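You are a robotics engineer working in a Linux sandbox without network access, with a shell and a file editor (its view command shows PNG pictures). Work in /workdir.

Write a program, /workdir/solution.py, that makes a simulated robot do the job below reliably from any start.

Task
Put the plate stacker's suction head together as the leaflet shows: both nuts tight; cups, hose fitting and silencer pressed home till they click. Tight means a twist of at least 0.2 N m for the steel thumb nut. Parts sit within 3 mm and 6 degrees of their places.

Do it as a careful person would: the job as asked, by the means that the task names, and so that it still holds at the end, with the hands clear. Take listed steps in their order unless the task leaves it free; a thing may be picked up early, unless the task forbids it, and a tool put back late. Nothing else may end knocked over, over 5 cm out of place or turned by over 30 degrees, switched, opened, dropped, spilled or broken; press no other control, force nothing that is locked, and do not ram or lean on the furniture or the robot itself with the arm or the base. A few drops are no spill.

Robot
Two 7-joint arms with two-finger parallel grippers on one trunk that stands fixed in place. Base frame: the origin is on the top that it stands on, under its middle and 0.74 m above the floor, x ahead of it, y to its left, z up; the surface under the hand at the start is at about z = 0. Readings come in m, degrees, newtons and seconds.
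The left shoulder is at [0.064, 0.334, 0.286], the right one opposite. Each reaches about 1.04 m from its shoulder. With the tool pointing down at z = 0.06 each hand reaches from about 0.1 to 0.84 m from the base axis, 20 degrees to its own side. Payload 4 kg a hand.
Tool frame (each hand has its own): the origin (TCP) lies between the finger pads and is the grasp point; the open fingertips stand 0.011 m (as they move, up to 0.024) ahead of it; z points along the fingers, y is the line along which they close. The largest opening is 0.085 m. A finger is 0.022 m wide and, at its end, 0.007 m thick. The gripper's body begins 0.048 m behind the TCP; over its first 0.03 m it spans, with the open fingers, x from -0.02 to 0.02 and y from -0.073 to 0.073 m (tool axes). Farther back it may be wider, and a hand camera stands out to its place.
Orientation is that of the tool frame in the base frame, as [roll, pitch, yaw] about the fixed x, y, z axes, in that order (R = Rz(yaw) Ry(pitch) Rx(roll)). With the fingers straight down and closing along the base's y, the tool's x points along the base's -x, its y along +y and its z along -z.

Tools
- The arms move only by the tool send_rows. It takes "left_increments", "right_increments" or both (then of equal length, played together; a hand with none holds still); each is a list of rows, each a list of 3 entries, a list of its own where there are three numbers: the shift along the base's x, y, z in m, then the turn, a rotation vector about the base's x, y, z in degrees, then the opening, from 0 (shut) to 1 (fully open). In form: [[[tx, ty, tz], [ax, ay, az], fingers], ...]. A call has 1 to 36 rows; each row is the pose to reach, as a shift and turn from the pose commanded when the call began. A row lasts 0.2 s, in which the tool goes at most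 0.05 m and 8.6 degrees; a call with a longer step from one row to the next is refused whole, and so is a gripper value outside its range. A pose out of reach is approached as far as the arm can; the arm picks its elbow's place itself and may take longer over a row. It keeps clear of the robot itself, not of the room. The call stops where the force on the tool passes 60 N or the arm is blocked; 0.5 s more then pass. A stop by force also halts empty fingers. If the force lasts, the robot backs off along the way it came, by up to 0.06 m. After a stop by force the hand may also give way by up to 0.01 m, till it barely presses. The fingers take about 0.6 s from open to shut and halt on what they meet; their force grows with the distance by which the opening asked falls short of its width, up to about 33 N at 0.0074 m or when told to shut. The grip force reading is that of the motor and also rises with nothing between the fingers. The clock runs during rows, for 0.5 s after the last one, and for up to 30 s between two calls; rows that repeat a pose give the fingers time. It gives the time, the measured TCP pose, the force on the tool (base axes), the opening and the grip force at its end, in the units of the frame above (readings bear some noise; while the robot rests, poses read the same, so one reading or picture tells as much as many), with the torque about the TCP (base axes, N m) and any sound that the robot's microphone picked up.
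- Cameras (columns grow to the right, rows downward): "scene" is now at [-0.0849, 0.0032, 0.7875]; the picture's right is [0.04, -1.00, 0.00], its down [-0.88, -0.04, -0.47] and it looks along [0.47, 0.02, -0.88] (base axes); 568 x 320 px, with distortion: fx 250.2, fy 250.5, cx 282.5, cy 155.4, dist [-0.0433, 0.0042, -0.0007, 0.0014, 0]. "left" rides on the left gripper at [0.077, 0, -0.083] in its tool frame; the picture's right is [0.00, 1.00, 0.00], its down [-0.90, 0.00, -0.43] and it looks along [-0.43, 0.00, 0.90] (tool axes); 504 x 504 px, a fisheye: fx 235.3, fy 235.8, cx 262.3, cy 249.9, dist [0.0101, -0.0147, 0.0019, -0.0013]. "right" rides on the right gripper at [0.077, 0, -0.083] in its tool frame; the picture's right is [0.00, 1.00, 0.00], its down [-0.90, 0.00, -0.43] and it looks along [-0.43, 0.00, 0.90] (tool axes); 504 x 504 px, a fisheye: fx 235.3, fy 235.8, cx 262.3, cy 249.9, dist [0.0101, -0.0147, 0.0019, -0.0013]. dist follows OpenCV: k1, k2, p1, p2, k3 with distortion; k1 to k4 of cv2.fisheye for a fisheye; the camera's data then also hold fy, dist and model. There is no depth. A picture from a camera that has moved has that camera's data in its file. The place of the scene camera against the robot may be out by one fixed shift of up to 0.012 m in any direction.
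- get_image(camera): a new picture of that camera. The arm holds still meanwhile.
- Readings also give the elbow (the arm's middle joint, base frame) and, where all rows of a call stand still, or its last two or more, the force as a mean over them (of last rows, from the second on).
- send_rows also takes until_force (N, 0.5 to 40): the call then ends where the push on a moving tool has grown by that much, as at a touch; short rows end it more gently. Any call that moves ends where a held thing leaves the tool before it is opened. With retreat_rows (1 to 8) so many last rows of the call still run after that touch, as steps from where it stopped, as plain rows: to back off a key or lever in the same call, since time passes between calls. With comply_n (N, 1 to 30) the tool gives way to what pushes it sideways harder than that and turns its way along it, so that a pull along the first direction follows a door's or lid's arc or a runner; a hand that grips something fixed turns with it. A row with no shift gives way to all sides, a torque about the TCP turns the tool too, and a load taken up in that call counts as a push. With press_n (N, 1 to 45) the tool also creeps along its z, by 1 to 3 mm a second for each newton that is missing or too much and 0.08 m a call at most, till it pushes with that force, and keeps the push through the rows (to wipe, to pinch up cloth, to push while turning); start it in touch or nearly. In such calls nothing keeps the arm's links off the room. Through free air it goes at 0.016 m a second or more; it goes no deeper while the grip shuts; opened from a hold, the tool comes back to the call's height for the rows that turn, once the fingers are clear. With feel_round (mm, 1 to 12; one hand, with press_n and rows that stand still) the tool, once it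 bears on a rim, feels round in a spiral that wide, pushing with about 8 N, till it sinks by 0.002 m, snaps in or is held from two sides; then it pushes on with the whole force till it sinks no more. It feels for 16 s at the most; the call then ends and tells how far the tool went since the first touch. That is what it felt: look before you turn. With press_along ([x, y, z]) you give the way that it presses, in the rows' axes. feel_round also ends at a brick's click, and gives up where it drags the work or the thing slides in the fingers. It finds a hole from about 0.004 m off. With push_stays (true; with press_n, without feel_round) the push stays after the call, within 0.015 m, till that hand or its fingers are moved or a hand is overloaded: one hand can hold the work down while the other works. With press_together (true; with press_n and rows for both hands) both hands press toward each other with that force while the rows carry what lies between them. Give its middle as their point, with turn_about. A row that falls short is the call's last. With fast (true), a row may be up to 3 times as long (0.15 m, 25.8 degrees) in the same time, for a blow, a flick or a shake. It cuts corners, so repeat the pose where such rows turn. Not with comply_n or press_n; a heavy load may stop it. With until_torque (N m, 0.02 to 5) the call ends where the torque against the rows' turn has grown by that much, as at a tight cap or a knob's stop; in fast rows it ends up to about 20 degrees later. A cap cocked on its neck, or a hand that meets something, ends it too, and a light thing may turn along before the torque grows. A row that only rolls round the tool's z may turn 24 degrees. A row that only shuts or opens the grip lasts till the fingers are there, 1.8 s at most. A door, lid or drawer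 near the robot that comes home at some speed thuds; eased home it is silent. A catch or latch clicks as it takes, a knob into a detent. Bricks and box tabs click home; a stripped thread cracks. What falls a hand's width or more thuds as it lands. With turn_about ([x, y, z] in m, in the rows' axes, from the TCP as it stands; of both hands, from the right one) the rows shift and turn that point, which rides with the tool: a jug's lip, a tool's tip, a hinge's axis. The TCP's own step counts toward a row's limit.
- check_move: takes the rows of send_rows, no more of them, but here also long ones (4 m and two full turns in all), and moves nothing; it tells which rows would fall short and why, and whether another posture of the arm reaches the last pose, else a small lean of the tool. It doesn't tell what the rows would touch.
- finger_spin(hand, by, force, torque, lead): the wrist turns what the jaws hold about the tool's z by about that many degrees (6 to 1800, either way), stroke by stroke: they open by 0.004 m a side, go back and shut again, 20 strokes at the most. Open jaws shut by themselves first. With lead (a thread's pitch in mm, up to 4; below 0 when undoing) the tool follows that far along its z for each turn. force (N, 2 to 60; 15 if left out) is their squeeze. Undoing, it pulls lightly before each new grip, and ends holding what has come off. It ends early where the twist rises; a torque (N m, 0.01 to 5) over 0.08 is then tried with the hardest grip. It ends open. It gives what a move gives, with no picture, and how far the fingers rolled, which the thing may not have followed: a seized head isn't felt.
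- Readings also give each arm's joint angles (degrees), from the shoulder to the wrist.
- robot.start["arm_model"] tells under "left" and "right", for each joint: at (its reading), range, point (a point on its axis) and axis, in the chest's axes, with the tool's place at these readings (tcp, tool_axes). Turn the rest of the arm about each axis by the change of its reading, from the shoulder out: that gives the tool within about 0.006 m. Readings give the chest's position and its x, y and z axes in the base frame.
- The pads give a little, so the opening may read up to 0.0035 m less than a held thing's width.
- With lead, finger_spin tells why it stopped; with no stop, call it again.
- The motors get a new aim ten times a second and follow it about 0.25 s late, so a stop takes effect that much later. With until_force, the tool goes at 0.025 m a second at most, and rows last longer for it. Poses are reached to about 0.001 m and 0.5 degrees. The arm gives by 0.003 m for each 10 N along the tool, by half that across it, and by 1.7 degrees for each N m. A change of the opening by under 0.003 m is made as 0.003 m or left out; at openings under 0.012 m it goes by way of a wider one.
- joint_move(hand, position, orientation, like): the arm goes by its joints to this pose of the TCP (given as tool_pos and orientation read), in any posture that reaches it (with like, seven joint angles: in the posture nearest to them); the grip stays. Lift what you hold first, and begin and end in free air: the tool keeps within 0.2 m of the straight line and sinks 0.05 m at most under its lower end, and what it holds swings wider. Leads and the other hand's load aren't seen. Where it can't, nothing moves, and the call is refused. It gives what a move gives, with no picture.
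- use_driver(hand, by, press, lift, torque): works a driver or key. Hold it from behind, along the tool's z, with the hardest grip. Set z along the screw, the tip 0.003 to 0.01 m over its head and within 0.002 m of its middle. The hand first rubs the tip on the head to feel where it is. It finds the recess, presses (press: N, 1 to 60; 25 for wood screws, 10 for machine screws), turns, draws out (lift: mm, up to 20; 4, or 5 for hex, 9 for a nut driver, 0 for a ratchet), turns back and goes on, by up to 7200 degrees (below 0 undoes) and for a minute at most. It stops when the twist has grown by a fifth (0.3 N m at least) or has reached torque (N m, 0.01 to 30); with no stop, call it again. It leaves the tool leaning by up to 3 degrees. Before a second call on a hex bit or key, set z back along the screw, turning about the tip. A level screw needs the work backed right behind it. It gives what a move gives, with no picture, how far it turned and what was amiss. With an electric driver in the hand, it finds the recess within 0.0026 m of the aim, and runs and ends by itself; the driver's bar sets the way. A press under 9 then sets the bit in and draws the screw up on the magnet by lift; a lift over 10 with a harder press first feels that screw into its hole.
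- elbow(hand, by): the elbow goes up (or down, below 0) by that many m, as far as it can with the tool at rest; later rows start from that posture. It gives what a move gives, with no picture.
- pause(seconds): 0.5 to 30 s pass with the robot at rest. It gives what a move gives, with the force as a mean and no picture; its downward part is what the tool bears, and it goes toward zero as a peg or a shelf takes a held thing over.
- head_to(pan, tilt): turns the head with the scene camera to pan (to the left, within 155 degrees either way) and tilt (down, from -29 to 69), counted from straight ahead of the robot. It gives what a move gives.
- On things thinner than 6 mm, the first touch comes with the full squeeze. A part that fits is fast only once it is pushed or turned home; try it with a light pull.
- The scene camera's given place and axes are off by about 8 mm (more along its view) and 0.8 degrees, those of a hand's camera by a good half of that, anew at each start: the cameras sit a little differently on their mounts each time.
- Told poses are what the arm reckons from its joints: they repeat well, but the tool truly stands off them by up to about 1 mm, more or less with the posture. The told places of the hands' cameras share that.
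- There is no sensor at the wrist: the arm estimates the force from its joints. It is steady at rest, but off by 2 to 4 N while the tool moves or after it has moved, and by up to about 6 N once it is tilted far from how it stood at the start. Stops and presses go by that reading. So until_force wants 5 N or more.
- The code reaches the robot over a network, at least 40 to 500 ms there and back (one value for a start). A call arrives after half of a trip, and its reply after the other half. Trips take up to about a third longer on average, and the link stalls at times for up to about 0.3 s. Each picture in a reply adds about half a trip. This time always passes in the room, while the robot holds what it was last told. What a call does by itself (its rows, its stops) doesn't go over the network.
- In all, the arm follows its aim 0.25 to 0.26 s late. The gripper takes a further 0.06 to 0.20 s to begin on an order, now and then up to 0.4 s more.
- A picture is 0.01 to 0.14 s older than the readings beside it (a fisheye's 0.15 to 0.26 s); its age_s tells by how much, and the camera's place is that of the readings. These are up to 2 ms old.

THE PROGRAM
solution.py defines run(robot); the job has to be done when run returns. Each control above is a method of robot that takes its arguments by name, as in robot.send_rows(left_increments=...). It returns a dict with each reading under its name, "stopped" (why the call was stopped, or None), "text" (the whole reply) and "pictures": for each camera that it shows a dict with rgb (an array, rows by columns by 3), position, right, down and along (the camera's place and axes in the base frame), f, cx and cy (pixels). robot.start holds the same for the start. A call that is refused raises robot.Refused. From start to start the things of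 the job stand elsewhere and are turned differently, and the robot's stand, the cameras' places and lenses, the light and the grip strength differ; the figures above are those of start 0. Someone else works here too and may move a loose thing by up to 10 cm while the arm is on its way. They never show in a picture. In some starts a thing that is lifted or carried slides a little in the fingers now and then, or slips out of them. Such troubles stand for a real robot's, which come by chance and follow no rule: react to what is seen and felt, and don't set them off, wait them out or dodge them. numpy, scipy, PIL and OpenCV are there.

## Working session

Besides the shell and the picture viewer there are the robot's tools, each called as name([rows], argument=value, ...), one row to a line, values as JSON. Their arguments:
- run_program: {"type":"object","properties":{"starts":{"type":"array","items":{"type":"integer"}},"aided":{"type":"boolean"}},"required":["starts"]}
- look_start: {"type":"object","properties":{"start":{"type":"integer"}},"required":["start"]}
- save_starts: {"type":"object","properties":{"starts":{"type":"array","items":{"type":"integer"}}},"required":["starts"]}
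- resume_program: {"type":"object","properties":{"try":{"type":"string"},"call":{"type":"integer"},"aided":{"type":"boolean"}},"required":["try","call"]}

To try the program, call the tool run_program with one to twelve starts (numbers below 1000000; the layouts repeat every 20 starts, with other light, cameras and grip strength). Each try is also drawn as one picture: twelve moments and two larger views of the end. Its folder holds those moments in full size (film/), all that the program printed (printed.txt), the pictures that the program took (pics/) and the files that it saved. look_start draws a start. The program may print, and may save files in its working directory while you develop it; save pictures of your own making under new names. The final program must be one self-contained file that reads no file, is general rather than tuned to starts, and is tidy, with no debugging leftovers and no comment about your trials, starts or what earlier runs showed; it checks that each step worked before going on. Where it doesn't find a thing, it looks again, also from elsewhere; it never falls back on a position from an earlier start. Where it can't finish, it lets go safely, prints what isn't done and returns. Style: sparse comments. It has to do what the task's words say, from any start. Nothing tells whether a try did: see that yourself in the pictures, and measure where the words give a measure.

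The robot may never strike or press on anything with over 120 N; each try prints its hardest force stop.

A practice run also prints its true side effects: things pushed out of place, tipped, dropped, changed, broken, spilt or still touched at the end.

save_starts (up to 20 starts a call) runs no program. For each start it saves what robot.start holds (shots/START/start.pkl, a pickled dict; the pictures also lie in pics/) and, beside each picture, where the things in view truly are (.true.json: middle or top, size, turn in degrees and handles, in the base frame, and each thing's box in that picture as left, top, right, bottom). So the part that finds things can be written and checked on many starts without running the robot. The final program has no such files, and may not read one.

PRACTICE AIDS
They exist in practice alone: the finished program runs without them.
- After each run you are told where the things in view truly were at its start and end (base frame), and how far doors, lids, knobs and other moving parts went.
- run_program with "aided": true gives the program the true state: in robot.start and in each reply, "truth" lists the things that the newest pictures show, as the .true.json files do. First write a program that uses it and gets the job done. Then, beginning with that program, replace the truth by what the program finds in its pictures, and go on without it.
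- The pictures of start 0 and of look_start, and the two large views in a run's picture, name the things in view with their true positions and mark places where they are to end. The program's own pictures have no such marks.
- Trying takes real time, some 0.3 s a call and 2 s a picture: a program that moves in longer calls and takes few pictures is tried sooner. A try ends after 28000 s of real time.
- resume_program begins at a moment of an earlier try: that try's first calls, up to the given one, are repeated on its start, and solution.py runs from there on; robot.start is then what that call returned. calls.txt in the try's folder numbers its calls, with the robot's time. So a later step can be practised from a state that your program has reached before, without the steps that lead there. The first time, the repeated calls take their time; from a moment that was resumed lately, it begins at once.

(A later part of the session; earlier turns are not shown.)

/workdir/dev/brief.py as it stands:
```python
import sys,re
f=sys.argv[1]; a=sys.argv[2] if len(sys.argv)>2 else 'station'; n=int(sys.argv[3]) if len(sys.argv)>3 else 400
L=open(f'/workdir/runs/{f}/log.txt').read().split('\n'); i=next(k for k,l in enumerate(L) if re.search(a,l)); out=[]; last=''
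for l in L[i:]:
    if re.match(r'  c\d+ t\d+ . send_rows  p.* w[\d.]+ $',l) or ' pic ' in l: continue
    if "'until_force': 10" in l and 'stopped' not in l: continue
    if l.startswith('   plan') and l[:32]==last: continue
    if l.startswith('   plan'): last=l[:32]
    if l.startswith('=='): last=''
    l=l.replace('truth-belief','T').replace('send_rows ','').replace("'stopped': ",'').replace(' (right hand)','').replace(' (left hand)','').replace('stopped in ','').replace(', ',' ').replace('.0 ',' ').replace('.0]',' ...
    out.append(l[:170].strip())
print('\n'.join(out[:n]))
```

run_program(starts=[300,301,302,303,305,306,307,310,313,317,318,319], aided=true)

```text
start 300: the program ran to its end; ended at 663 s after 310 calls; force stops 0; side effects: none; picture: runs/024_start300/film.png
truly, at the start (base frame, m): guide bush middle [0.324, 0.254, 0.009], turned -140.0 degrees; plunger stem middle [0.294, 0.203, 0.039], turned -90.0 degrees; guide bush middle [0.381, -0.035, 0.016], turned 134.0 degrees; plunger stem middle [0.294, 0.161, 0.039], turned -90.0 degrees; guide bush middle [0.137, 0.033, 0.016], turned 156.0 degrees; plunger stem middle [0.294, 0.119, 0.039], turned -90.0 degrees; guide bush middle [0.277, 0.3, 0.016], turned -57.0 degrees; plunger stem middle [0.294, 0.077, 0.039], turned -90.0 degrees; dust filter middle [0.406, -0.159, 0.019], turned 51.0 degrees; keeper plate middle [0.39, 0.12, 0.015], turned -90.0 degrees; suction cup middle [0.248, -0.357, 0.031], turned -90.0 degrees; suction cup middle [0.248, -0.399, 0.031], turned -90.0 degrees; suction cup middle [0.248, -0.441, 0.031], turned -90.0 degrees; suction cup middle [0.248, -0.483, 0.031], turned -90.0 degrees; steel thumb nut middle [0.116, -0.448,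 0.008], turned -152.0 degrees; steel thumb nut middle [0.402, -0.34, 0.008], turned -108.0 degrees
truly, at the end (base frame, m): guide bush middle [0.273, -0.104, 0.045], turned -7.0 degrees; plunger stem middle [0.273, -0.175, 0.068], turned -75.0 degrees; guide bush middle [0.307, -0.104, 0.045], turned 111.0 degrees; plunger stem middle [0.273, -0.104, 0.068], turned -75.0 degrees; guide bush middle [0.307, -0.176, 0.045], turned 81.0 degrees; plunger stem middle [0.307, -0.176, 0.068], turned -93.0 degrees; guide bush middle [0.273, -0.176, 0.045], turned 124.0 degrees; plunger stem middle [0.307, -0.104, 0.068], turned -90.0 degrees; dust filter middle [0.29, -0.139, 0.047], turned 50.0 degrees; keeper plate middle [0.466, -0.103, 0.013], turned -107.0 degrees; suction cup middle [0.248, -0.357, 0.031], turned -90.0 degrees; suction cup middle [0.248, -0.399, 0.031], turned -90.0 degrees; suction cup middle [0.248, -0.441, 0.031], turned -90.0 degrees; suction cup middle [0.248, -0.483, 0.031], turned -90.0 degrees; steel thumb nut middle [0.116, -0.448, 0.008], turned -152.0 degrees; steel thumb nut middle [0.402, -0.34, 0.008], turned -108.0 degrees
Not done: keeper plate. | t 662 calls 309 real 844 cpu 118
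lost [('keeper plate', 2)]

start 301: the program ran to its end; ended at 1263 s after 611 calls; force stops 0; side effects: none; picture: runs/024_start301/film.png
truly, at the start (base frame, m): guide bush middle [0.112, 0.015, 0.016], turned -148.0 degrees; plunger stem middle [0.294, 0.103, 0.039], turned -90.0 degrees; guide bush middle [0.166, -0.242, 0.016], turned 144.0 degrees; plunger stem middle [0.294, 0.061, 0.039], turned -90.0 degrees; guide bush middle [0.248, 0.175, 0.016], turned -37.0 degrees; plunger stem middle [0.294, 0.019, 0.039], turned -90.0 degrees; guide bush middle [0.387, -0.179, 0.016], turned -23.0 degrees; plunger stem middle [0.294, -0.023, 0.039], turned -90.0 degrees; dust filter middle [0.471, -0.493, 0.019], turned -94.0 degrees; keeper plate middle [0.39, 0.02, 0.015], turned -90.0 degrees; suction cup middle [0.26, -0.455, 0.031], turned -96.0 degrees; suction cup middle [0.248, -0.499, 0.031], turned -90.0 degrees; suction cup middle [0.248, -0.541, 0.031], turned -90.0 degrees; suction cup middle [0.248, -0.583, 0.031], turned -90.0 degrees; steel thumb nut middle [0.484, -0.419, 0.008], turned -74.0 degrees; steel thumb nut middle [0.276, -0.666, 0.008], turned 83.0 degrees
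truly, at the end (base frame, m): guide bush middle [0.272, -0.205, 0.045], turned 172.0 degrees; plunger stem middle [0.272, -0.277, 0.068], turned 179.0 degrees; guide bush middle [0.307, -0.277, 0.045], turned -8.0 degrees; plunger stem middle [0.272, -0.205, 0.068], turned -151.0 degrees; guide bush middle [0.272, -0.277, 0.045], turned -141.0 degrees; plunger stem middle [0.307, -0.277, 0.068], turned -165.0 degrees; guide bush middle [0.307, -0.204, 0.045], turned 7.0 degrees; plunger stem middle [0.307, -0.205, 0.068], turned -121.0 degrees; dust filter middle [0.29, -0.24, 0.047], turned -94.0 degrees; keeper plate middle [0.379, -0.172, 0.003], turned -88.0 degrees; suction cup middle [0.26, -0.455, 0.031], turned -96.0 degrees; suction cup middle [0.248, -0.499, 0.031], turned -90.0 degrees; suction cup middle [0.248, -0.541, 0.031], turned -90.0 degrees; suction cup middle [0.248, -0.583, 0.031], turned -90.0 degrees; steel thumb nut middle [0.484, -0.419, 0.008], turned -74.0 degrees; steel thumb nut middle [0.276, -0.666, 0.008], turned 83.0 degrees
Not done: keeper plate. | t 1262 calls 605 real 1322 cpu 287
lost [('keeper plate', 0)]

start 302: the program ran to its end; ended at 511 s after 265 calls; force stops 0; side effects: none; picture: runs/024_start302/film.png
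truly, at the start (base frame, m): guide bush middle [0.337, 0.045, 0.024], turned -88.0 degrees; plunger stem middle [0.294, 0.403, 0.039], turned -90.0 degrees; guide bush middle [0.381, 0.147, 0.016], turned -7.0 degrees; plunger stem middle [0.294, 0.361, 0.039], turned -90.0 degrees; guide bush middle [0.072, 0.227, 0.016], turned 50.0 degrees; plunger stem middle [0.294, 0.319, 0.039], turned -90.0 degrees; guide bush middle [0.181, 0.236, 0.016], turned 77.0 degrees; plunger stem middle [0.294, 0.277, 0.039], turned -90.0 degrees; dust filter middle [0.144, -0.224, 0.019], turned 153.0 degrees; keeper plate middle [0.39, 0.32, 0.015], turned -90.0 degrees; suction cup middle [0.248, -0.157, 0.031], turned -90.0 degrees; suction cup middle [0.248, -0.199, 0.031], turned -90.0 degrees; suction cup middle [0.248, -0.241, 0.031], turned -90.0 degrees; suction cup middle [0.264, -0.284, 0.031], turned -91.0 degrees; steel thumb nut middle [0.444, -0.254, 0.008], turned -159.0 degrees; steel thumb nut middle [0.09, -0.234, 0.008], turned 47.0 degrees
truly, at the end (base frame, m): plunger stem middle [0.273, 0.024, 0.068], turned -164.0 degrees; plunger stem middle [0.273, 0.096, 0.068], turned 166.0 degrees; plunger stem middle [0.307, 0.024, 0.068], turned -164.0 degrees; plunger stem middle [0.307, 0.096, 0.068], turned -134.0 degrees; keeper plate middle [0.29, 0.06, 0.07], turned -90.0 degrees; suction cup middle [0.248, -0.157, 0.031], turned -90.0 degrees; suction cup middle [0.248, -0.199, 0.031], turned -90.0 degrees; suction cup middle [0.248, -0.241, 0.031], turned -90.0 degrees; suction cup middle [0.264, -0.284, 0.031], turned -91.0 degrees; steel thumb nut middle [0.444, -0.254, 0.008], turned -159.0 degrees; steel thumb nut middle [0.09, -0.234, 0.008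], turned 47.0 degrees; hose fitting middle [0.433, -0.036, 0.008], turned -23.0 degrees; silencer middle [0.208, -0.351, 0.009], turned -150.0 degrees
The suction head is assembled. | t 511 calls 264 real 662 cpu 69
lost None

start 303: the program ran to its end; ended at 542 s after 289 calls; force stops 0; side effects: none; picture: runs/024_start303/film.png
truly, at the start (base frame, m): guide bush middle [0.153, 0.022, 0.016], turned -80.0 degrees; plunger stem middle [0.294, 0.203, 0.039], turned -90.0 degrees; guide bush middle [0.168, -0.078, 0.016], turned 171.0 degrees; plunger stem middle [0.294, 0.161, 0.039], turned -90.0 degrees; guide bush middle [0.433, -0.036, 0.016], turned 55.0 degrees; plunger stem middle [0.294, 0.119, 0.039], turned -90.0 degrees; guide bush middle [0.337, -0.016, 0.024], turned 82.0 degrees; plunger stem middle [0.294, 0.077, 0.039], turned -90.0 degrees; dust filter middle [0.167, -0.196, 0.019], turned 36.0 degrees; keeper plate middle [0.39, 0.12, 0.015], turned -90.0 degrees; suction cup middle [0.248, -0.357, 0.031], turned -90.0 degrees; suction cup middle [0.248, -0.399, 0.031], turned -90.0 degrees; suction cup middle [0.248, -0.441, 0.031], turned -90.0 degrees; suction cup middle [0.248, -0.483, 0.031], turned -90.0 degrees; steel thumb nut middle [0.462, -0.103, 0.008], turned 102.0 degrees; steel thumb nut middle [0.36, -0.405, 0.008], turned 124.0 degrees
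truly, at the end (base frame, m): plunger stem middle [0.273, -0.176, 0.068], turned 180.0 degrees; plunger stem middle [0.273, -0.104, 0.068], turned -150.0 degrees; plunger stem middle [0.307, -0.176, 0.068], turned -150.0 degrees; guide bush middle [0.307, -0.104, 0.045], turned -171.0 degrees; plunger stem middle [0.307, -0.104, 0.068], turned -132.0 degrees; dust filter middle [0.29, -0.141, 0.047], turned 51.0 degrees; keeper plate middle [0.29, -0.14, 0.07], turned -90.0 degrees; suction cup middle [0.248, -0.357, 0.031], turned -90.0 degrees; suction cup middle [0.248, -0.399, 0.031], turned -90.0 degrees; suction cup middle [0.248, -0.441, 0.031], turned -90.0 degrees; suction cup middle [0.248, -0.483, 0.031], turned -90.0 degrees; steel thumb nut middle [0.462, -0.103, 0.008], turned 102.0 degrees; steel thumb nut middle [0.36, -0.405, 0.008], turned 124.0 degrees; hose fitting middle [0.18, -0.123, 0.008], turned 68.0 degrees; silencer middle [0.291, -0.315, 0.008], turned -98.0 degrees; small positive plate middle [0.305, 0.827, 0.058], turned 90.0 degrees
The suction head is assembled. | t 542 calls 289 real 721 cpu 95
lost None

start 305: the program ran to its end; ended at 649 s after 332 calls; force stops 0; side effects: none; picture: runs/024_start305/film.png
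truly, at the start (base frame, m): guide bush middle [0.189, 0.161, 0.016], turned -175.0 degrees; plunger stem middle [0.294, 0.403, 0.039], turned -90.0 degrees; guide bush middle [0.332, 0.464, 0.016], turned 125.0 degrees; plunger stem middle [0.294, 0.361, 0.039], turned -90.0 degrees; guide bush middle [0.373, 0.122, 0.016], turned -31.0 degrees; plunger stem middle [0.294, 0.319, 0.039], turned -90.0 degrees; guide bush middle [0.379, 0.191, 0.016], turned 37.0 degrees; plunger stem middle [0.294, 0.277, 0.039], turned -90.0 degrees; dust filter middle [0.482, -0.187, 0.019], turned 21.0 degrees; keeper plate middle [0.39, 0.32, 0.015], turned -90.0 degrees; suction cup middle [0.248, -0.157, 0.031], turned -90.0 degrees; suction cup middle [0.248, -0.199, 0.031], turned -90.0 degrees; suction cup middle [0.248, -0.241, 0.031], turned -90.0 degrees; suction cup middle [0.248, -0.283, 0.031], turned -90.0 degrees; steel thumb nut middle [0.478, 0.073, 0.008], turned -40.0 degrees; steel thumb nut middle [0.406, -0.027, 0.008], turned -64.0 degrees
truly, at the end (base frame, m): guide bush middle [0.307, 0.024, 0.045], turned 125.0 degrees; plunger stem middle [0.273, 0.024, 0.068], turned 132.0 degrees; guide bush middle [0.273, 0.024, 0.045], turned 52.0 degrees; plunger stem middle [0.273, 0.096, 0.068], turned 152.0 degrees; guide bush middle [0.307, 0.095, 0.045], turned 15.0 degrees; plunger stem middle [0.307, 0.024, 0.068], turned -103.0 degrees; guide bush middle [0.273, 0.096, 0.045], turned 8.0 degrees; plunger stem middle [0.307, 0.096, 0.068], turned -78.0 degrees; dust filter middle [0.29, 0.06, 0.047], turned 21.0 degrees; keeper plate middle [0.29, 0.06, 0.07], turned -90.0 degrees; suction cup middle [0.248, -0.157, 0.031], turned -90.0 degrees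; suction cup middle [0.248, -0.199, 0.031], turned -90.0 degrees; suction cup middle [0.248, -0.241, 0.031], turned -90.0 degrees; suction cup middle [0.248, -0.283, 0.031], turned -90.0 degrees; steel thumb nut middle [0.478, 0.073, 0.008], turned -40.0 degrees; steel thumb nut middle [0.406, -0.027, 0.008], turned -64.0 degrees
The suction head is assembled. | t 649 calls 332 real 819 cpu 98
lost None

start 306: the program ran to its end; ended at 655 s after 300 calls; force stops 0; side effects: none; picture: runs/024_start306/film.png
truly, at the start (base frame, m): guide bush middle [0.283, 0.258, 0.016], turned -139.0 degrees; plunger stem middle [0.244, 0.353, 0.039], turned -90.0 degrees; guide bush middle [0.118, 0.25, 0.016], turned 117.0 degrees; plunger stem middle [0.244, 0.311, 0.039], turned -90.0 degrees; guide bush middle [0.093, 0.013, 0.016], turned 117.0 degrees; plunger stem middle [0.244, 0.269, 0.039], turned -90.0 degrees; guide bush middle [0.435, 0.202, 0.016], turned 124.0 degrees; plunger stem middle [0.244, 0.227, 0.039], turned -90.0 degrees; dust filter middle [0.358, -0.248, 0.019], turned -53.0 degrees; keeper plate middle [0.34, 0.27, 0.015], turned -90.0 degrees; suction cup middle [0.198, -0.207, 0.031], turned -90.0 degrees; suction cup middle [0.198, -0.249, 0.031], turned -90.0 degrees; suction cup middle [0.198, -0.291, 0.031], turned -90.0 degrees; suction cup middle [0.198, -0.333, 0.031], turned -90.0 degrees; steel thumb nut middle [0.147, -0.386, 0.008], turned 85.0 degrees; steel thumb nut middle [0.381, -0.079, 0.008], turned 139.0 degrees
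truly, at the end (base frame, m): guide bush middle [0.258, -0.026, 0.045], turned -170.0 degrees; plunger stem middle [0.223, -0.025, 0.068], turned -45.0 degrees; guide bush middle [0.223, 0.046, 0.045], turned 146.0 degrees; plunger stem middle [0.223, 0.046, 0.068], turned -150.0 degrees; guide bush middle [0.257, 0.046, 0.045], turned 39.0 degrees; plunger stem middle [0.258, -0.025, 0.068], turned -150.0 degrees; guide bush middle [0.223, -0.026, 0.045], turned -161.0 degrees; plunger stem middle [0.257, 0.046, 0.068], turned -114.0 degrees; dust filter middle [0.24, 0.009, 0.047], turned -38.0 degrees; keeper plate middle [0.321, 0.116, 0.009], turned -90.0 degrees; suction cup middle [0.198, -0.207, 0.031], turned -90.0 degrees; suction cup middle [0.198, -0.249, 0.031], turned -90.0 degrees; suction cup middle [0.198, -0.291, 0.031], turned -90.0 degrees; suction cup middle [0.198, -0.333, 0.031], turned -90.0 degrees; steel thumb nut middle [0.147, -0.386, 0.008], turned 85.0 degrees; steel thumb nut middle [0.381, -0.079, 0.008], turned 139.0 degrees
Not done: keeper plate. | t 655 calls 300 real 875 cpu 153
lost [('keeper plate', 2)]

start 307: the program ran to its end; ended at 614 s after 290 calls; force stops 0; side effects: none; picture: runs/024_start307/film.png
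truly, at the start (base frame, m): guide bush middle [0.12, -0.14, 0.009], turned 109.0 degrees; plunger stem middle [0.194, 0.103, 0.039], turned -90.0 degrees; guide bush middle [-0.005, -0.084, 0.016], turned 87.0 degrees; plunger stem middle [0.194, 0.061, 0.039], turned -90.0 degrees; guide bush middle [0.141, -0.219, 0.024], turned -82.0 degrees; plunger stem middle [0.194, 0.019, 0.039], turned -90.0 degrees; guide bush middle [0.054, -0.195, 0.016], turned -111.0 degrees; plunger stem middle [0.194, -0.023, 0.039], turned -90.0 degrees; dust filter middle [0.324, -0.168, 0.019], turned 149.0 degrees; keeper plate middle [0.29, 0.02, 0.015], turned -90.0 degrees; suction cup middle [0.166, -0.455, 0.031], turned -92.0 degrees; suction cup middle [0.148, -0.499, 0.031], turned -90.0 degrees; suction cup middle [0.148, -0.541, 0.031], turned -90.0 degrees; suction cup middle [0.162, -0.586, 0.031], turned -86.0 degrees; steel thumb nut middle [-0.009, -0.229, 0.008], turned 27.0 degrees; steel thumb nut middle [0.059, -0.588, 0.008], turned -114.0 degrees
truly, at the end (base frame, m): guide bush middle [0.206, -0.275, 0.045], turned 169.0 degrees; plunger stem middle [0.172, -0.276, 0.068], turned -31.0 degrees; guide bush middle [0.172, -0.276, 0.045], turned -170.0 degrees; plunger stem middle [0.173, -0.203, 0.068], turned -61.0 degrees; guide bush middle [0.206, -0.204, 0.045], turned -35.0 degrees; plunger stem middle [0.206, -0.275, 0.068], turned -105.0 degrees; guide bush middle [0.173, -0.204, 0.045], turned -172.0 degrees; plunger stem middle [0.206, -0.204, 0.068], turned -60.0 degrees; dust filter middle [0.191, -0.239, 0.047], turned 134.0 degrees; keeper plate middle [0.195, -0.237, 0.103], turned -90.0 degrees; suction cup middle [0.166, -0.455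, 0.031], turned -92.0 degrees; suction cup middle [0.148, -0.499, 0.031], turned -90.0 degrees; suction cup middle [0.148, -0.541, 0.031], turned -90.0 degrees; suction cup middle [0.162, -0.586, 0.031], turned -86.0 degrees; steel thumb nut middle [-0.009, -0.229, 0.008], turned 27.0 degrees; steel thumb nut middle [0.059, -0.588, 0.008], turned -114.0 degrees
Not done: keeper plate. | t 614 calls 290 real 780 cpu 97
lost [('keeper plate', 1)]

start 310: the program ran to its end; ended at 679 s after 289 calls; force stops 0; side effects: none; picture: runs/024_start310/film.png
truly, at the start (base frame, m): guide bush middle [0.038, 0.249, 0.016], turned -35.0 degrees; plunger stem middle [0.244, 0.253, 0.039], turned -90.0 degrees; guide bush middle [0.35, -0.007, 0.016], turned -96.0 degrees; plunger stem middle [0.244, 0.211, 0.039], turned -90.0 degrees; guide bush middle [0.433, 0.01, 0.016], turned -39.0 degrees; plunger stem middle [0.244, 0.169, 0.039], turned -90.0 degrees; guide bush middle [0.347, -0.059, 0.016], turned 100.0 degrees; plunger stem middle [0.244, 0.127, 0.039], turned -90.0 degrees; dust filter middle [0.435, -0.233, 0.019], turned -154.0 degrees; keeper plate middle [0.34, 0.17, 0.015], turned -90.0 degrees; suction cup middle [0.198, -0.307, 0.031], turned -90.0 degrees; suction cup middle [0.198, -0.349, 0.031], turned -90.0 degrees; suction cup middle [0.198, -0.391, 0.031], turned -90.0 degrees; suction cup middle [0.198, -0.433, 0.031], turned -90.0 degrees; steel thumb nut middle [0.102, -0.247, 0.008], turned -8.0 degrees; steel thumb nut middle [0.367, -0.12, 0.008], turned -133.0 degrees
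truly, at the end (base frame, m): plunger stem middle [0.223, -0.126, 0.068], turned -165.0 degrees; plunger stem middle [0.223, -0.054, 0.068], turned -135.0 degrees; plunger stem middle [0.257, -0.126, 0.068], turned -150.0 degrees; plunger stem middle [0.257, -0.054, 0.068], turned -120.0 degrees; keeper plate middle [0.239, -0.09, 0.07], turned 90.0 degrees; suction cup middle [0.198, -0.307, 0.031], turned -90.0 degrees; suction cup middle [0.198, -0.349, 0.031], turned -90.0 degrees; suction cup middle [0.198, -0.391, 0.031], turned -90.0 degrees; suction cup middle [0.198, -0.433, 0.031], turned -90.0 degrees; steel thumb nut middle [0.102, -0.247, 0.008], turned -8.0 degrees; steel thumb nut middle [0.367, -0.12, 0.008], turned -133.0 degrees; hose fitting middle [0.388, -0.279, 0.008], turned -6.0 degrees; silencer middle [0.115, -0.445, 0.008], turned 126.0 degrees
The suction head is assembled. | t 679 calls 289 real 784 cpu 88
lost None

start 313: the program ran to its end; ended at 521 s after 264 calls; force stops 0; side effects: none; picture: runs/024_start313/film.png
truly, at the start (base frame, m): guide bush middle [0.486, 0.18, 0.016], turned -75.0 degrees; plunger stem middle [0.294, 0.303, 0.039], turned -90.0 degrees; guide bush middle [0.411, -0.094, 0.016], turned -79.0 degrees; plunger stem middle [0.294, 0.261, 0.039], turned -90.0 degrees; guide bush middle [0.321, 0.376, 0.016], turned 103.0 degrees; plunger stem middle [0.294, 0.219, 0.039], turned -90.0 degrees; guide bush middle [0.133, 0.259, 0.016], turned -148.0 degrees; plunger stem middle [0.294, 0.177, 0.039], turned -90.0 degrees; dust filter middle [0.333, -0.5, 0.019], turned 23.0 degrees; keeper plate middle [0.39, 0.22, 0.015], turned -90.0 degrees; suction cup middle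 [0.248, -0.257, 0.031], turned -90.0 degrees; suction cup middle [0.248, -0.299, 0.031], turned -90.0 degrees; suction cup middle [0.248, -0.341, 0.031], turned -90.0 degrees; suction cup middle [0.248, -0.383, 0.031], turned -90.0 degrees; steel thumb nut middle [0.196, -0.167, 0.008], turned -33.0 degrees; steel thumb nut middle [0.384, -0.221, 0.008], turned -112.0 degrees
truly, at the end (base frame, m): guide bush middle [0.307, -0.076, 0.045], turned -15.0 degrees; plunger stem middle [0.273, -0.077, 0.068], turned -90.0 degrees; guide bush middle [0.307, -0.004, 0.045], turned -51.0 degrees; plunger stem middle [0.274, -0.004, 0.068], turned -90.0 degrees; guide bush middle [0.273, -0.076, 0.045], turned 54.0 degrees; plunger stem middle [0.307, -0.076, 0.068], turned -150.0 degrees; guide bush middle [0.273, -0.004, 0.045], turned -137.0 degrees; plunger stem middle [0.308, -0.004, 0.068], turned -135.0 degrees; dust filter middle [0.29, -0.04, 0.047], turned -173.0 degrees; keeper plate middle [0.428, -0.005, 0.003], turned -111.0 degrees; suction cup middle [0.248, -0.257, 0.031], turned -90.0 degrees; suction cup middle [0.248, -0.299, 0.031], turned -90.0 degrees; suction cup middle [0.248, -0.341, 0.031], turned -90.0 degrees; suction cup middle [0.248, -0.383, 0.031], turned -90.0 degrees; steel thumb nut middle [0.196, -0.167, 0.008], turned -33.0 degrees; steel thumb nut middle [0.384, -0.221, 0.008], turned -112.0 degrees
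Not done: keeper plate. | t 521 calls 264 real 694 cpu 86
lost [('keeper plate', 2)]

start 317: the program ran to its end; ended at 804 s after 369 calls; force stops 0; side effects: none; picture: runs/024_start317/film.png
truly, at the start (base frame, m): guide bush middle [0.176, 0.196, 0.016], turned -30.0 degrees; plunger stem middle [0.244, 0.453, 0.039], turned -90.0 degrees; guide bush middle [0.291, 0.082, 0.024], turned 105.0 degrees; plunger stem middle [0.244, 0.411, 0.039], turned -90.0 degrees; guide bush middle [0.131, -0.015, 0.016], turned 37.0 degrees; plunger stem middle [0.244, 0.369, 0.039], turned -90.0 degrees; guide bush middle [0.394, 0.106, 0.016], turned 131.0 degrees; plunger stem middle [0.244, 0.327, 0.039], turned -90.0 degrees; dust filter middle [0.33, 0.133, 0.019], turned -23.0 degrees; keeper plate middle [0.34, 0.37, 0.015], turned -90.0 degrees; suction cup middle [0.198, -0.107, 0.031], turned -90.0 degrees; suction cup middle [0.198, -0.149, 0.031], turned -90.0 degrees; suction cup middle [0.198, -0.191, 0.031], turned -90.0 degrees; suction cup middle [0.198, -0.233, 0.031], turned -90.0 degrees; steel thumb nut middle [0.42, 0.048, 0.008], turned -81.0 degrees; steel thumb nut middle [0.393, -0.292, 0.008], turned 105.0 degrees
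truly, at the end (base frame, m): plunger stem middle [0.223, 0.074, 0.068], turned 180.0 degrees; plunger stem middle [0.224, 0.146, 0.068], turned -105.0 degrees; plunger stem middle [0.257, 0.074, 0.068], turned -60.0 degrees; plunger stem middle [0.258, 0.146, 0.068], turned -135.0 degrees; keeper plate middle [0.24, 0.11, 0.07], turned -90.0 degrees; suction cup middle [0.198, -0.107, 0.031], turned -90.0 degrees; suction cup middle [0.198, -0.149, 0.031], turned -90.0 degrees; suction cup middle [0.198, -0.191, 0.031], turned -90.0 degrees; suction cup middle [0.198, -0.233, 0.031], turned -90.0 degrees; steel thumb nut middle [0.42, 0.048, 0.008], turned -81.0 degrees; steel thumb nut middle [0.393, -0.292, 0.008], turned 105.0 degrees; hose fitting middle [0.307, 0.189, 0.008], turned -25.0 degrees; silencer middle [0.335, 0.024, 0.009], turned -152.0 degrees
The suction head is assembled. | t 803 calls 369 real 928 cpu 145
lost None

start 318: the program ran to its end; ended at 818 s after 350 calls; force stops 0; side effects: none; picture: runs/024_start318/film.png
truly, at the start (base frame, m): guide bush middle [0.057, 0.579, 0.016], turned 154.0 degrees; plunger stem middle [0.244, 0.553, 0.039], turned -90.0 degrees; guide bush middle [0.515, 0.428, 0.016], turned -5.0 degrees; plunger stem middle [0.244, 0.511, 0.039], turned -90.0 degrees; guide bush middle [0.119, 0.219, 0.016], turned -118.0 degrees; plunger stem middle [0.244, 0.469, 0.039], turned -90.0 degrees; guide bush middle [0.114, 0.162, 0.016], turned -18.0 degrees; plunger stem middle [0.244, 0.427, 0.039], turned -90.0 degrees; dust filter middle [0.077, 0.048, 0.019], turned 0.0 degrees; keeper plate middle [0.34, 0.47, 0.015], turned -90.0 degrees; suction cup middle [0.198,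 -0.007, 0.031], turned -90.0 degrees; suction cup middle [0.198, -0.049, 0.031], turned -90.0 degrees; suction cup middle [0.198, -0.091, 0.031], turned -90.0 degrees; suction cup middle [0.222, -0.135, 0.031], turned -83.0 degrees; steel thumb nut middle [0.117, -0.166, 0.008], turned 21.0 degrees; steel thumb nut middle [0.305, -0.113, 0.008], turned -171.0 degrees
truly, at the end (base frame, m): guide bush middle [0.222, 0.175, 0.045], turned 74.0 degrees; plunger stem middle [0.222, 0.175, 0.068], turned -105.0 degrees; guide bush middle [0.224, 0.246, 0.045], turned -142.0 degrees; plunger stem middle [0.224, 0.246, 0.068], turned -180.0 degrees; guide bush middle [0.257, 0.246, 0.045], turned -179.0 degrees; plunger stem middle [0.257, 0.174, 0.068], turned -90.0 degrees; guide bush middle [0.257, 0.174, 0.045], turned -36.0 degrees; plunger stem middle [0.258, 0.246, 0.068], turned -150.0 degrees; dust filter middle [0.24, 0.21, 0.047], turned 30.0 degrees; keeper plate middle [0.389, 0.48, 0.011], turned -87.0 degrees; suction cup middle [0.198, -0.007, 0.031], turned -90.0 degrees; suction cup middle [0.198, -0.049, 0.031], turned -90.0 degrees; suction cup middle [0.198, -0.091, 0.031], turned -90.0 degrees; suction cup middle [0.222, -0.135, 0.031], turned -83.0 degrees; steel thumb nut middle [0.117, -0.166, 0.008], turned 21.0 degrees; steel thumb nut middle [0.305, -0.113, 0.008], turned -171.0 degrees
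Not done: keeper plate. | t 818 calls 350 real 974 cpu 157
lost [('keeper plate', 2)]

start 319: the program ran to its end; ended at 1032 s after 434 calls; force stops 0; side effects: none; picture: runs/024_start319/film.png
truly, at the start (base frame, m): guide bush middle [0.306, -0.093, 0.024], turned 84.0 degrees; plunger stem middle [0.294, 0.103, 0.039], turned -90.0 degrees; guide bush middle [0.102, -0.158, 0.016], turned 100.0 degrees; plunger stem middle [0.294, 0.061, 0.039], turned -90.0 degrees; guide bush middle [0.104, 0.093, 0.016], turned -83.0 degrees; plunger stem middle [0.294, 0.019, 0.039], turned -90.0 degrees; guide bush middle [0.176, -0.089, 0.016], turned 0.0 degrees; plunger stem middle [0.294, -0.023, 0.039], turned -90.0 degrees; dust filter middle [0.194, -0.704, 0.019], turned 109.0 degrees; keeper plate middle [0.39, 0.02, 0.015], turned -90.0 degrees; suction cup middle [0.248, -0.457, 0.031], turned -90.0 degrees; suction cup middle [0.248, -0.499, 0.031], turned -90.0 degrees; suction cup middle [0.248, -0.541, 0.031], turned -90.0 degrees; suction cup middle [0.248, -0.583, 0.031], turned -90.0 degrees; steel thumb nut middle [0.189, -0.37, 0.008], turned 20.0 degrees; steel thumb nut middle [0.177, -0.61, 0.008], turned 153.0 degrees
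truly, at the end (base frame, m): guide bush middle [0.308, -0.204, 0.045], turned 69.0 degrees; plunger stem middle [0.273, -0.277, 0.068], turned -180.0 degrees; guide bush middle [0.273, -0.205, 0.045], turned 99.0 degrees; plunger stem middle [0.273, -0.205, 0.068], turned -150.0 degrees; guide bush middle [0.273, -0.277, 0.045], turned -128.0 degrees; plunger stem middle [0.308, -0.276, 0.068], turned -45.0 degrees; guide bush middle [0.307, -0.275, 0.045], turned -30.0 degrees; plunger stem middle [0.308, -0.204, 0.068], turned -60.0 degrees; dust filter middle [0.29, -0.24, 0.047], turned -134.0 degrees; keeper plate middle [0.387, -0.151, 0.003], turned -96.0 degrees; suction cup middle [0.248, -0.457, 0.031], turned -90.0 degrees; suction cup middle [0.248, -0.499, 0.031], turned -90.0 degrees; suction cup middle [0.248, -0.541, 0.031], turned -90.0 degrees; suction cup middle [0.248, -0.583, 0.031], turned -90.0 degrees; steel thumb nut middle [0.189, -0.37, 0.008], turned 20.0 degrees; steel thumb nut middle [0.177, -0.61, 0.008], turned 153.0 degrees
Not done: keeper plate. | t 1032 calls 434 real 1130 cpu 205
lost [('keeper plate', 1)]
```

```bash
cd /workdir && cp -r src dev/src_024; for s in 300 313 306 307 318; do echo "#### $s"; python dev/brief.py 024_start$s '== keeper' 200 | grep -v "^c[0-9]\|^in hand\|\[\]$" | sed 's/keeper plate//g' | tail -n +3 | tail -14 | cut -c1-130; done
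```

```text
#### 300
measured  [100.3 259.9 15.1] tilt 0 share 0.97  T [0.4 -0.6 -0.1] tilt 0
!! : it slipped out of the fingers
scanned [100.2 260 0] [(late [102 264 15])]
examined  [101.5 261.1 15.2] -> ( [101.5 261.1 15.2] tilt 0 ) T [1.2 -0.8 -0.2] tilt 0
measured  [101.9 261.3 15.1] tilt 0 share 0.9  T [0.8 -1 -0.1] tilt 0
## DROP  0.78 [35.6 55.2 146.9]
!! : it slipped out of the fingers
examined  [178.8 35.1 15] -> None T [-2.1 1.2 -2] tilt 159
examined  [178.6 40.6 2.3] -> None T [-1.9 -4.2 10.7] tilt 159
## FAILED 
!! Stopped: DEV lost.
!! Not done: .

#### 313
measured  [99.9 260.1 15.3] tilt 0 share 0.97  T [0.2 -0.5 -0.3] tilt 0
## DROP  0.4 [31.5 58.2 191.9]
!! : it slipped out of the fingers
scanned [31.6 58.4 0] [(late [138 33 3])]
examined  [137.3 34.6 3.2] -> None T [0.9 -0 -0.2] tilt 180
examined  [139.6 38.3 3.1] -> None T [-1.5 -3.7 -0.1] tilt 180
## FAILED 
!! Stopped: DEV lost.
!! Not done: .

#### 306
!! : none was found that can be taken
scanned [118.4 136.7 0] [(late [81 105 9])]
examined  [81.3 105.3 9.3] -> ( [81.3 105.3 9.3] tilt 4 askew) T [-0.2 0.9 -0.3] tilt 4
!! : none was found that can be taken
scanned [50.2 142.5 0] [(late [81 105 9])]
examined  [81.3 105.2 9.3] -> ( [81.3 105.2 9.3] tilt 4 askew) T [-0.2 1 -0.3] tilt 4
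!! : none was found that can be taken
scanned [129 112.7 0] [(late [81 105 9])]
examined  [81 105.7 9.2] -> ( [81 105.7 9.2] tilt 4 askew) T [0.1 0.5 -0.2] tilt 4
!! : none was found that can be taken
## FAILED 
!! Stopped: DEV lost.
!! Not done: .

#### 307
## DROP  0.8 [62.3 91.8 145.9]
!! : it slipped out of the fingers
scanned [62.6 92.1 0] [(late [119 92 3])]
examined  [119.1 92 2.7] -> ( [119.1 92 2.7] tilt 1 ) T [-1.6 -0.6 0.3] tilt 180
measured  [118.9 92.2 3.2] tilt 0 share 0.84  T [-1.3 -0.8 -0.2] tilt 180
## DROP  0.98 [4.5 2.6 152.5]
!! : it slipped out of the fingers
shows False 0.2 [0.1 -0.2 2.1] T [3.5 2.4 33] tilt 180
scanned [-139.2 101.1 0] [(late [84 -77 15])]
examined  [75 -83.7 14.8] -> None T [-71.5 86.1 88.2] tilt 180
## FAILED 
!! Stopped: DEV lost.
!! Not done: .

#### 318
!! : none was found that can be taken
scanned [180 302.9 0] [(late [148 271 10])]
examined  [148.7 270.8 10.5] -> ( [148.7 270.8 10.5] tilt 16 askew) T [-0.4 -0.1 0.5] tilt 16
!! : none was found that can be taken
scanned [105.1 282.5 0] [(late [149 271 10])]
examined  [148.2 271.1 10.5] -> ( [148.2 271.1 10.5] tilt 15 askew) T [0.1 -0.4 0.5] tilt 16
!! : none was found that can be taken
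scanned [180.1 303 0] [(late [148 271 10])]
examined  [148.8 270.9 10.5] -> ( [148.8 270.9 10.5] tilt 16 askew) T [-0.5 -0.3 0.5] tilt 16
!! : none was found that can be taken
## FAILED 
!! Stopped: DEV lost.
!! Not done: .
```

```bash
cd /workdir && ls && ls dev src runs | head -150
```

```text
build.sh
dev
pics
runs
shots
solution.py
src
start0
dev:
audit.py
base.py
brief.py
cases.py
cases2.py
colours.py
cs.py
drop_main.py
ed.py
fake.py
fit1.py
fit2.py
fit3.py
fit4.py
geo.py
he0_left.npy
he0_right.npy
ins.py
kp.py
log_main.py
mont.py
par.sh
phys2_main.py
phys3_main.py
phys_main.py
plane.py
plate_main.py
side.py
simple.py
src_018
src_020
src_021
src_022
src_023
src_024
survey_main.py
sv.py
t_cup.py
t_det.py
t_drop.py
t_drop2.py
t_ex.py
t_ex2.py
t_ex3.py
t_ex4.py
t_ex5.py
t_ex6.py
t_f.py
t_flow.py
t_g.py
t_hand.py
t_id.py
t_id2.py
t_leaf.py
t_map.py
t_ph.py
t_ph2.py
t_ph3.py
t_ph4.py
t_plan.py
t_plan2.py
t_rack.py
t_rough.py
x_main.py

runs:
002_start0
003_start0
004_start0
005_start0
006_start0
007_start0
008_start10
008_start11
008_start14
008_start15
008_start2
008_start3
008_start4
008_start6
008_start7
008_start8
009_start15
010_start15
011_start15
012_start15
013_start15
014_start10
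015_start10
016_start10
017_start10
018_start0
018_start3
018_start4
018_start7
019_start1
019_start12
019_start13
019_start16
019_start17
019_start18
019_start19
019_start2
019_start3
019_start5
019_start7
019_start9
020_start1
020_start11
020_start12
020_start14
020_start18
020_start19
020_start2
020_start3
020_start5
020_start6
020_start7
020_start8
021_start0
021_start1
021_start10
021_start11
021_start13
021_start15
021_start18
021_start2
021_start4
021_start5
021_start7
021_start9
022_start100
022_start101
022_start103
022_start104
022_start105
022_start107
022_start109
022_start111
022_start112
022_start115
022_start116
022_start119
023_start200
023_start202
023_start206
023_start207
023_start208
023_start210
```

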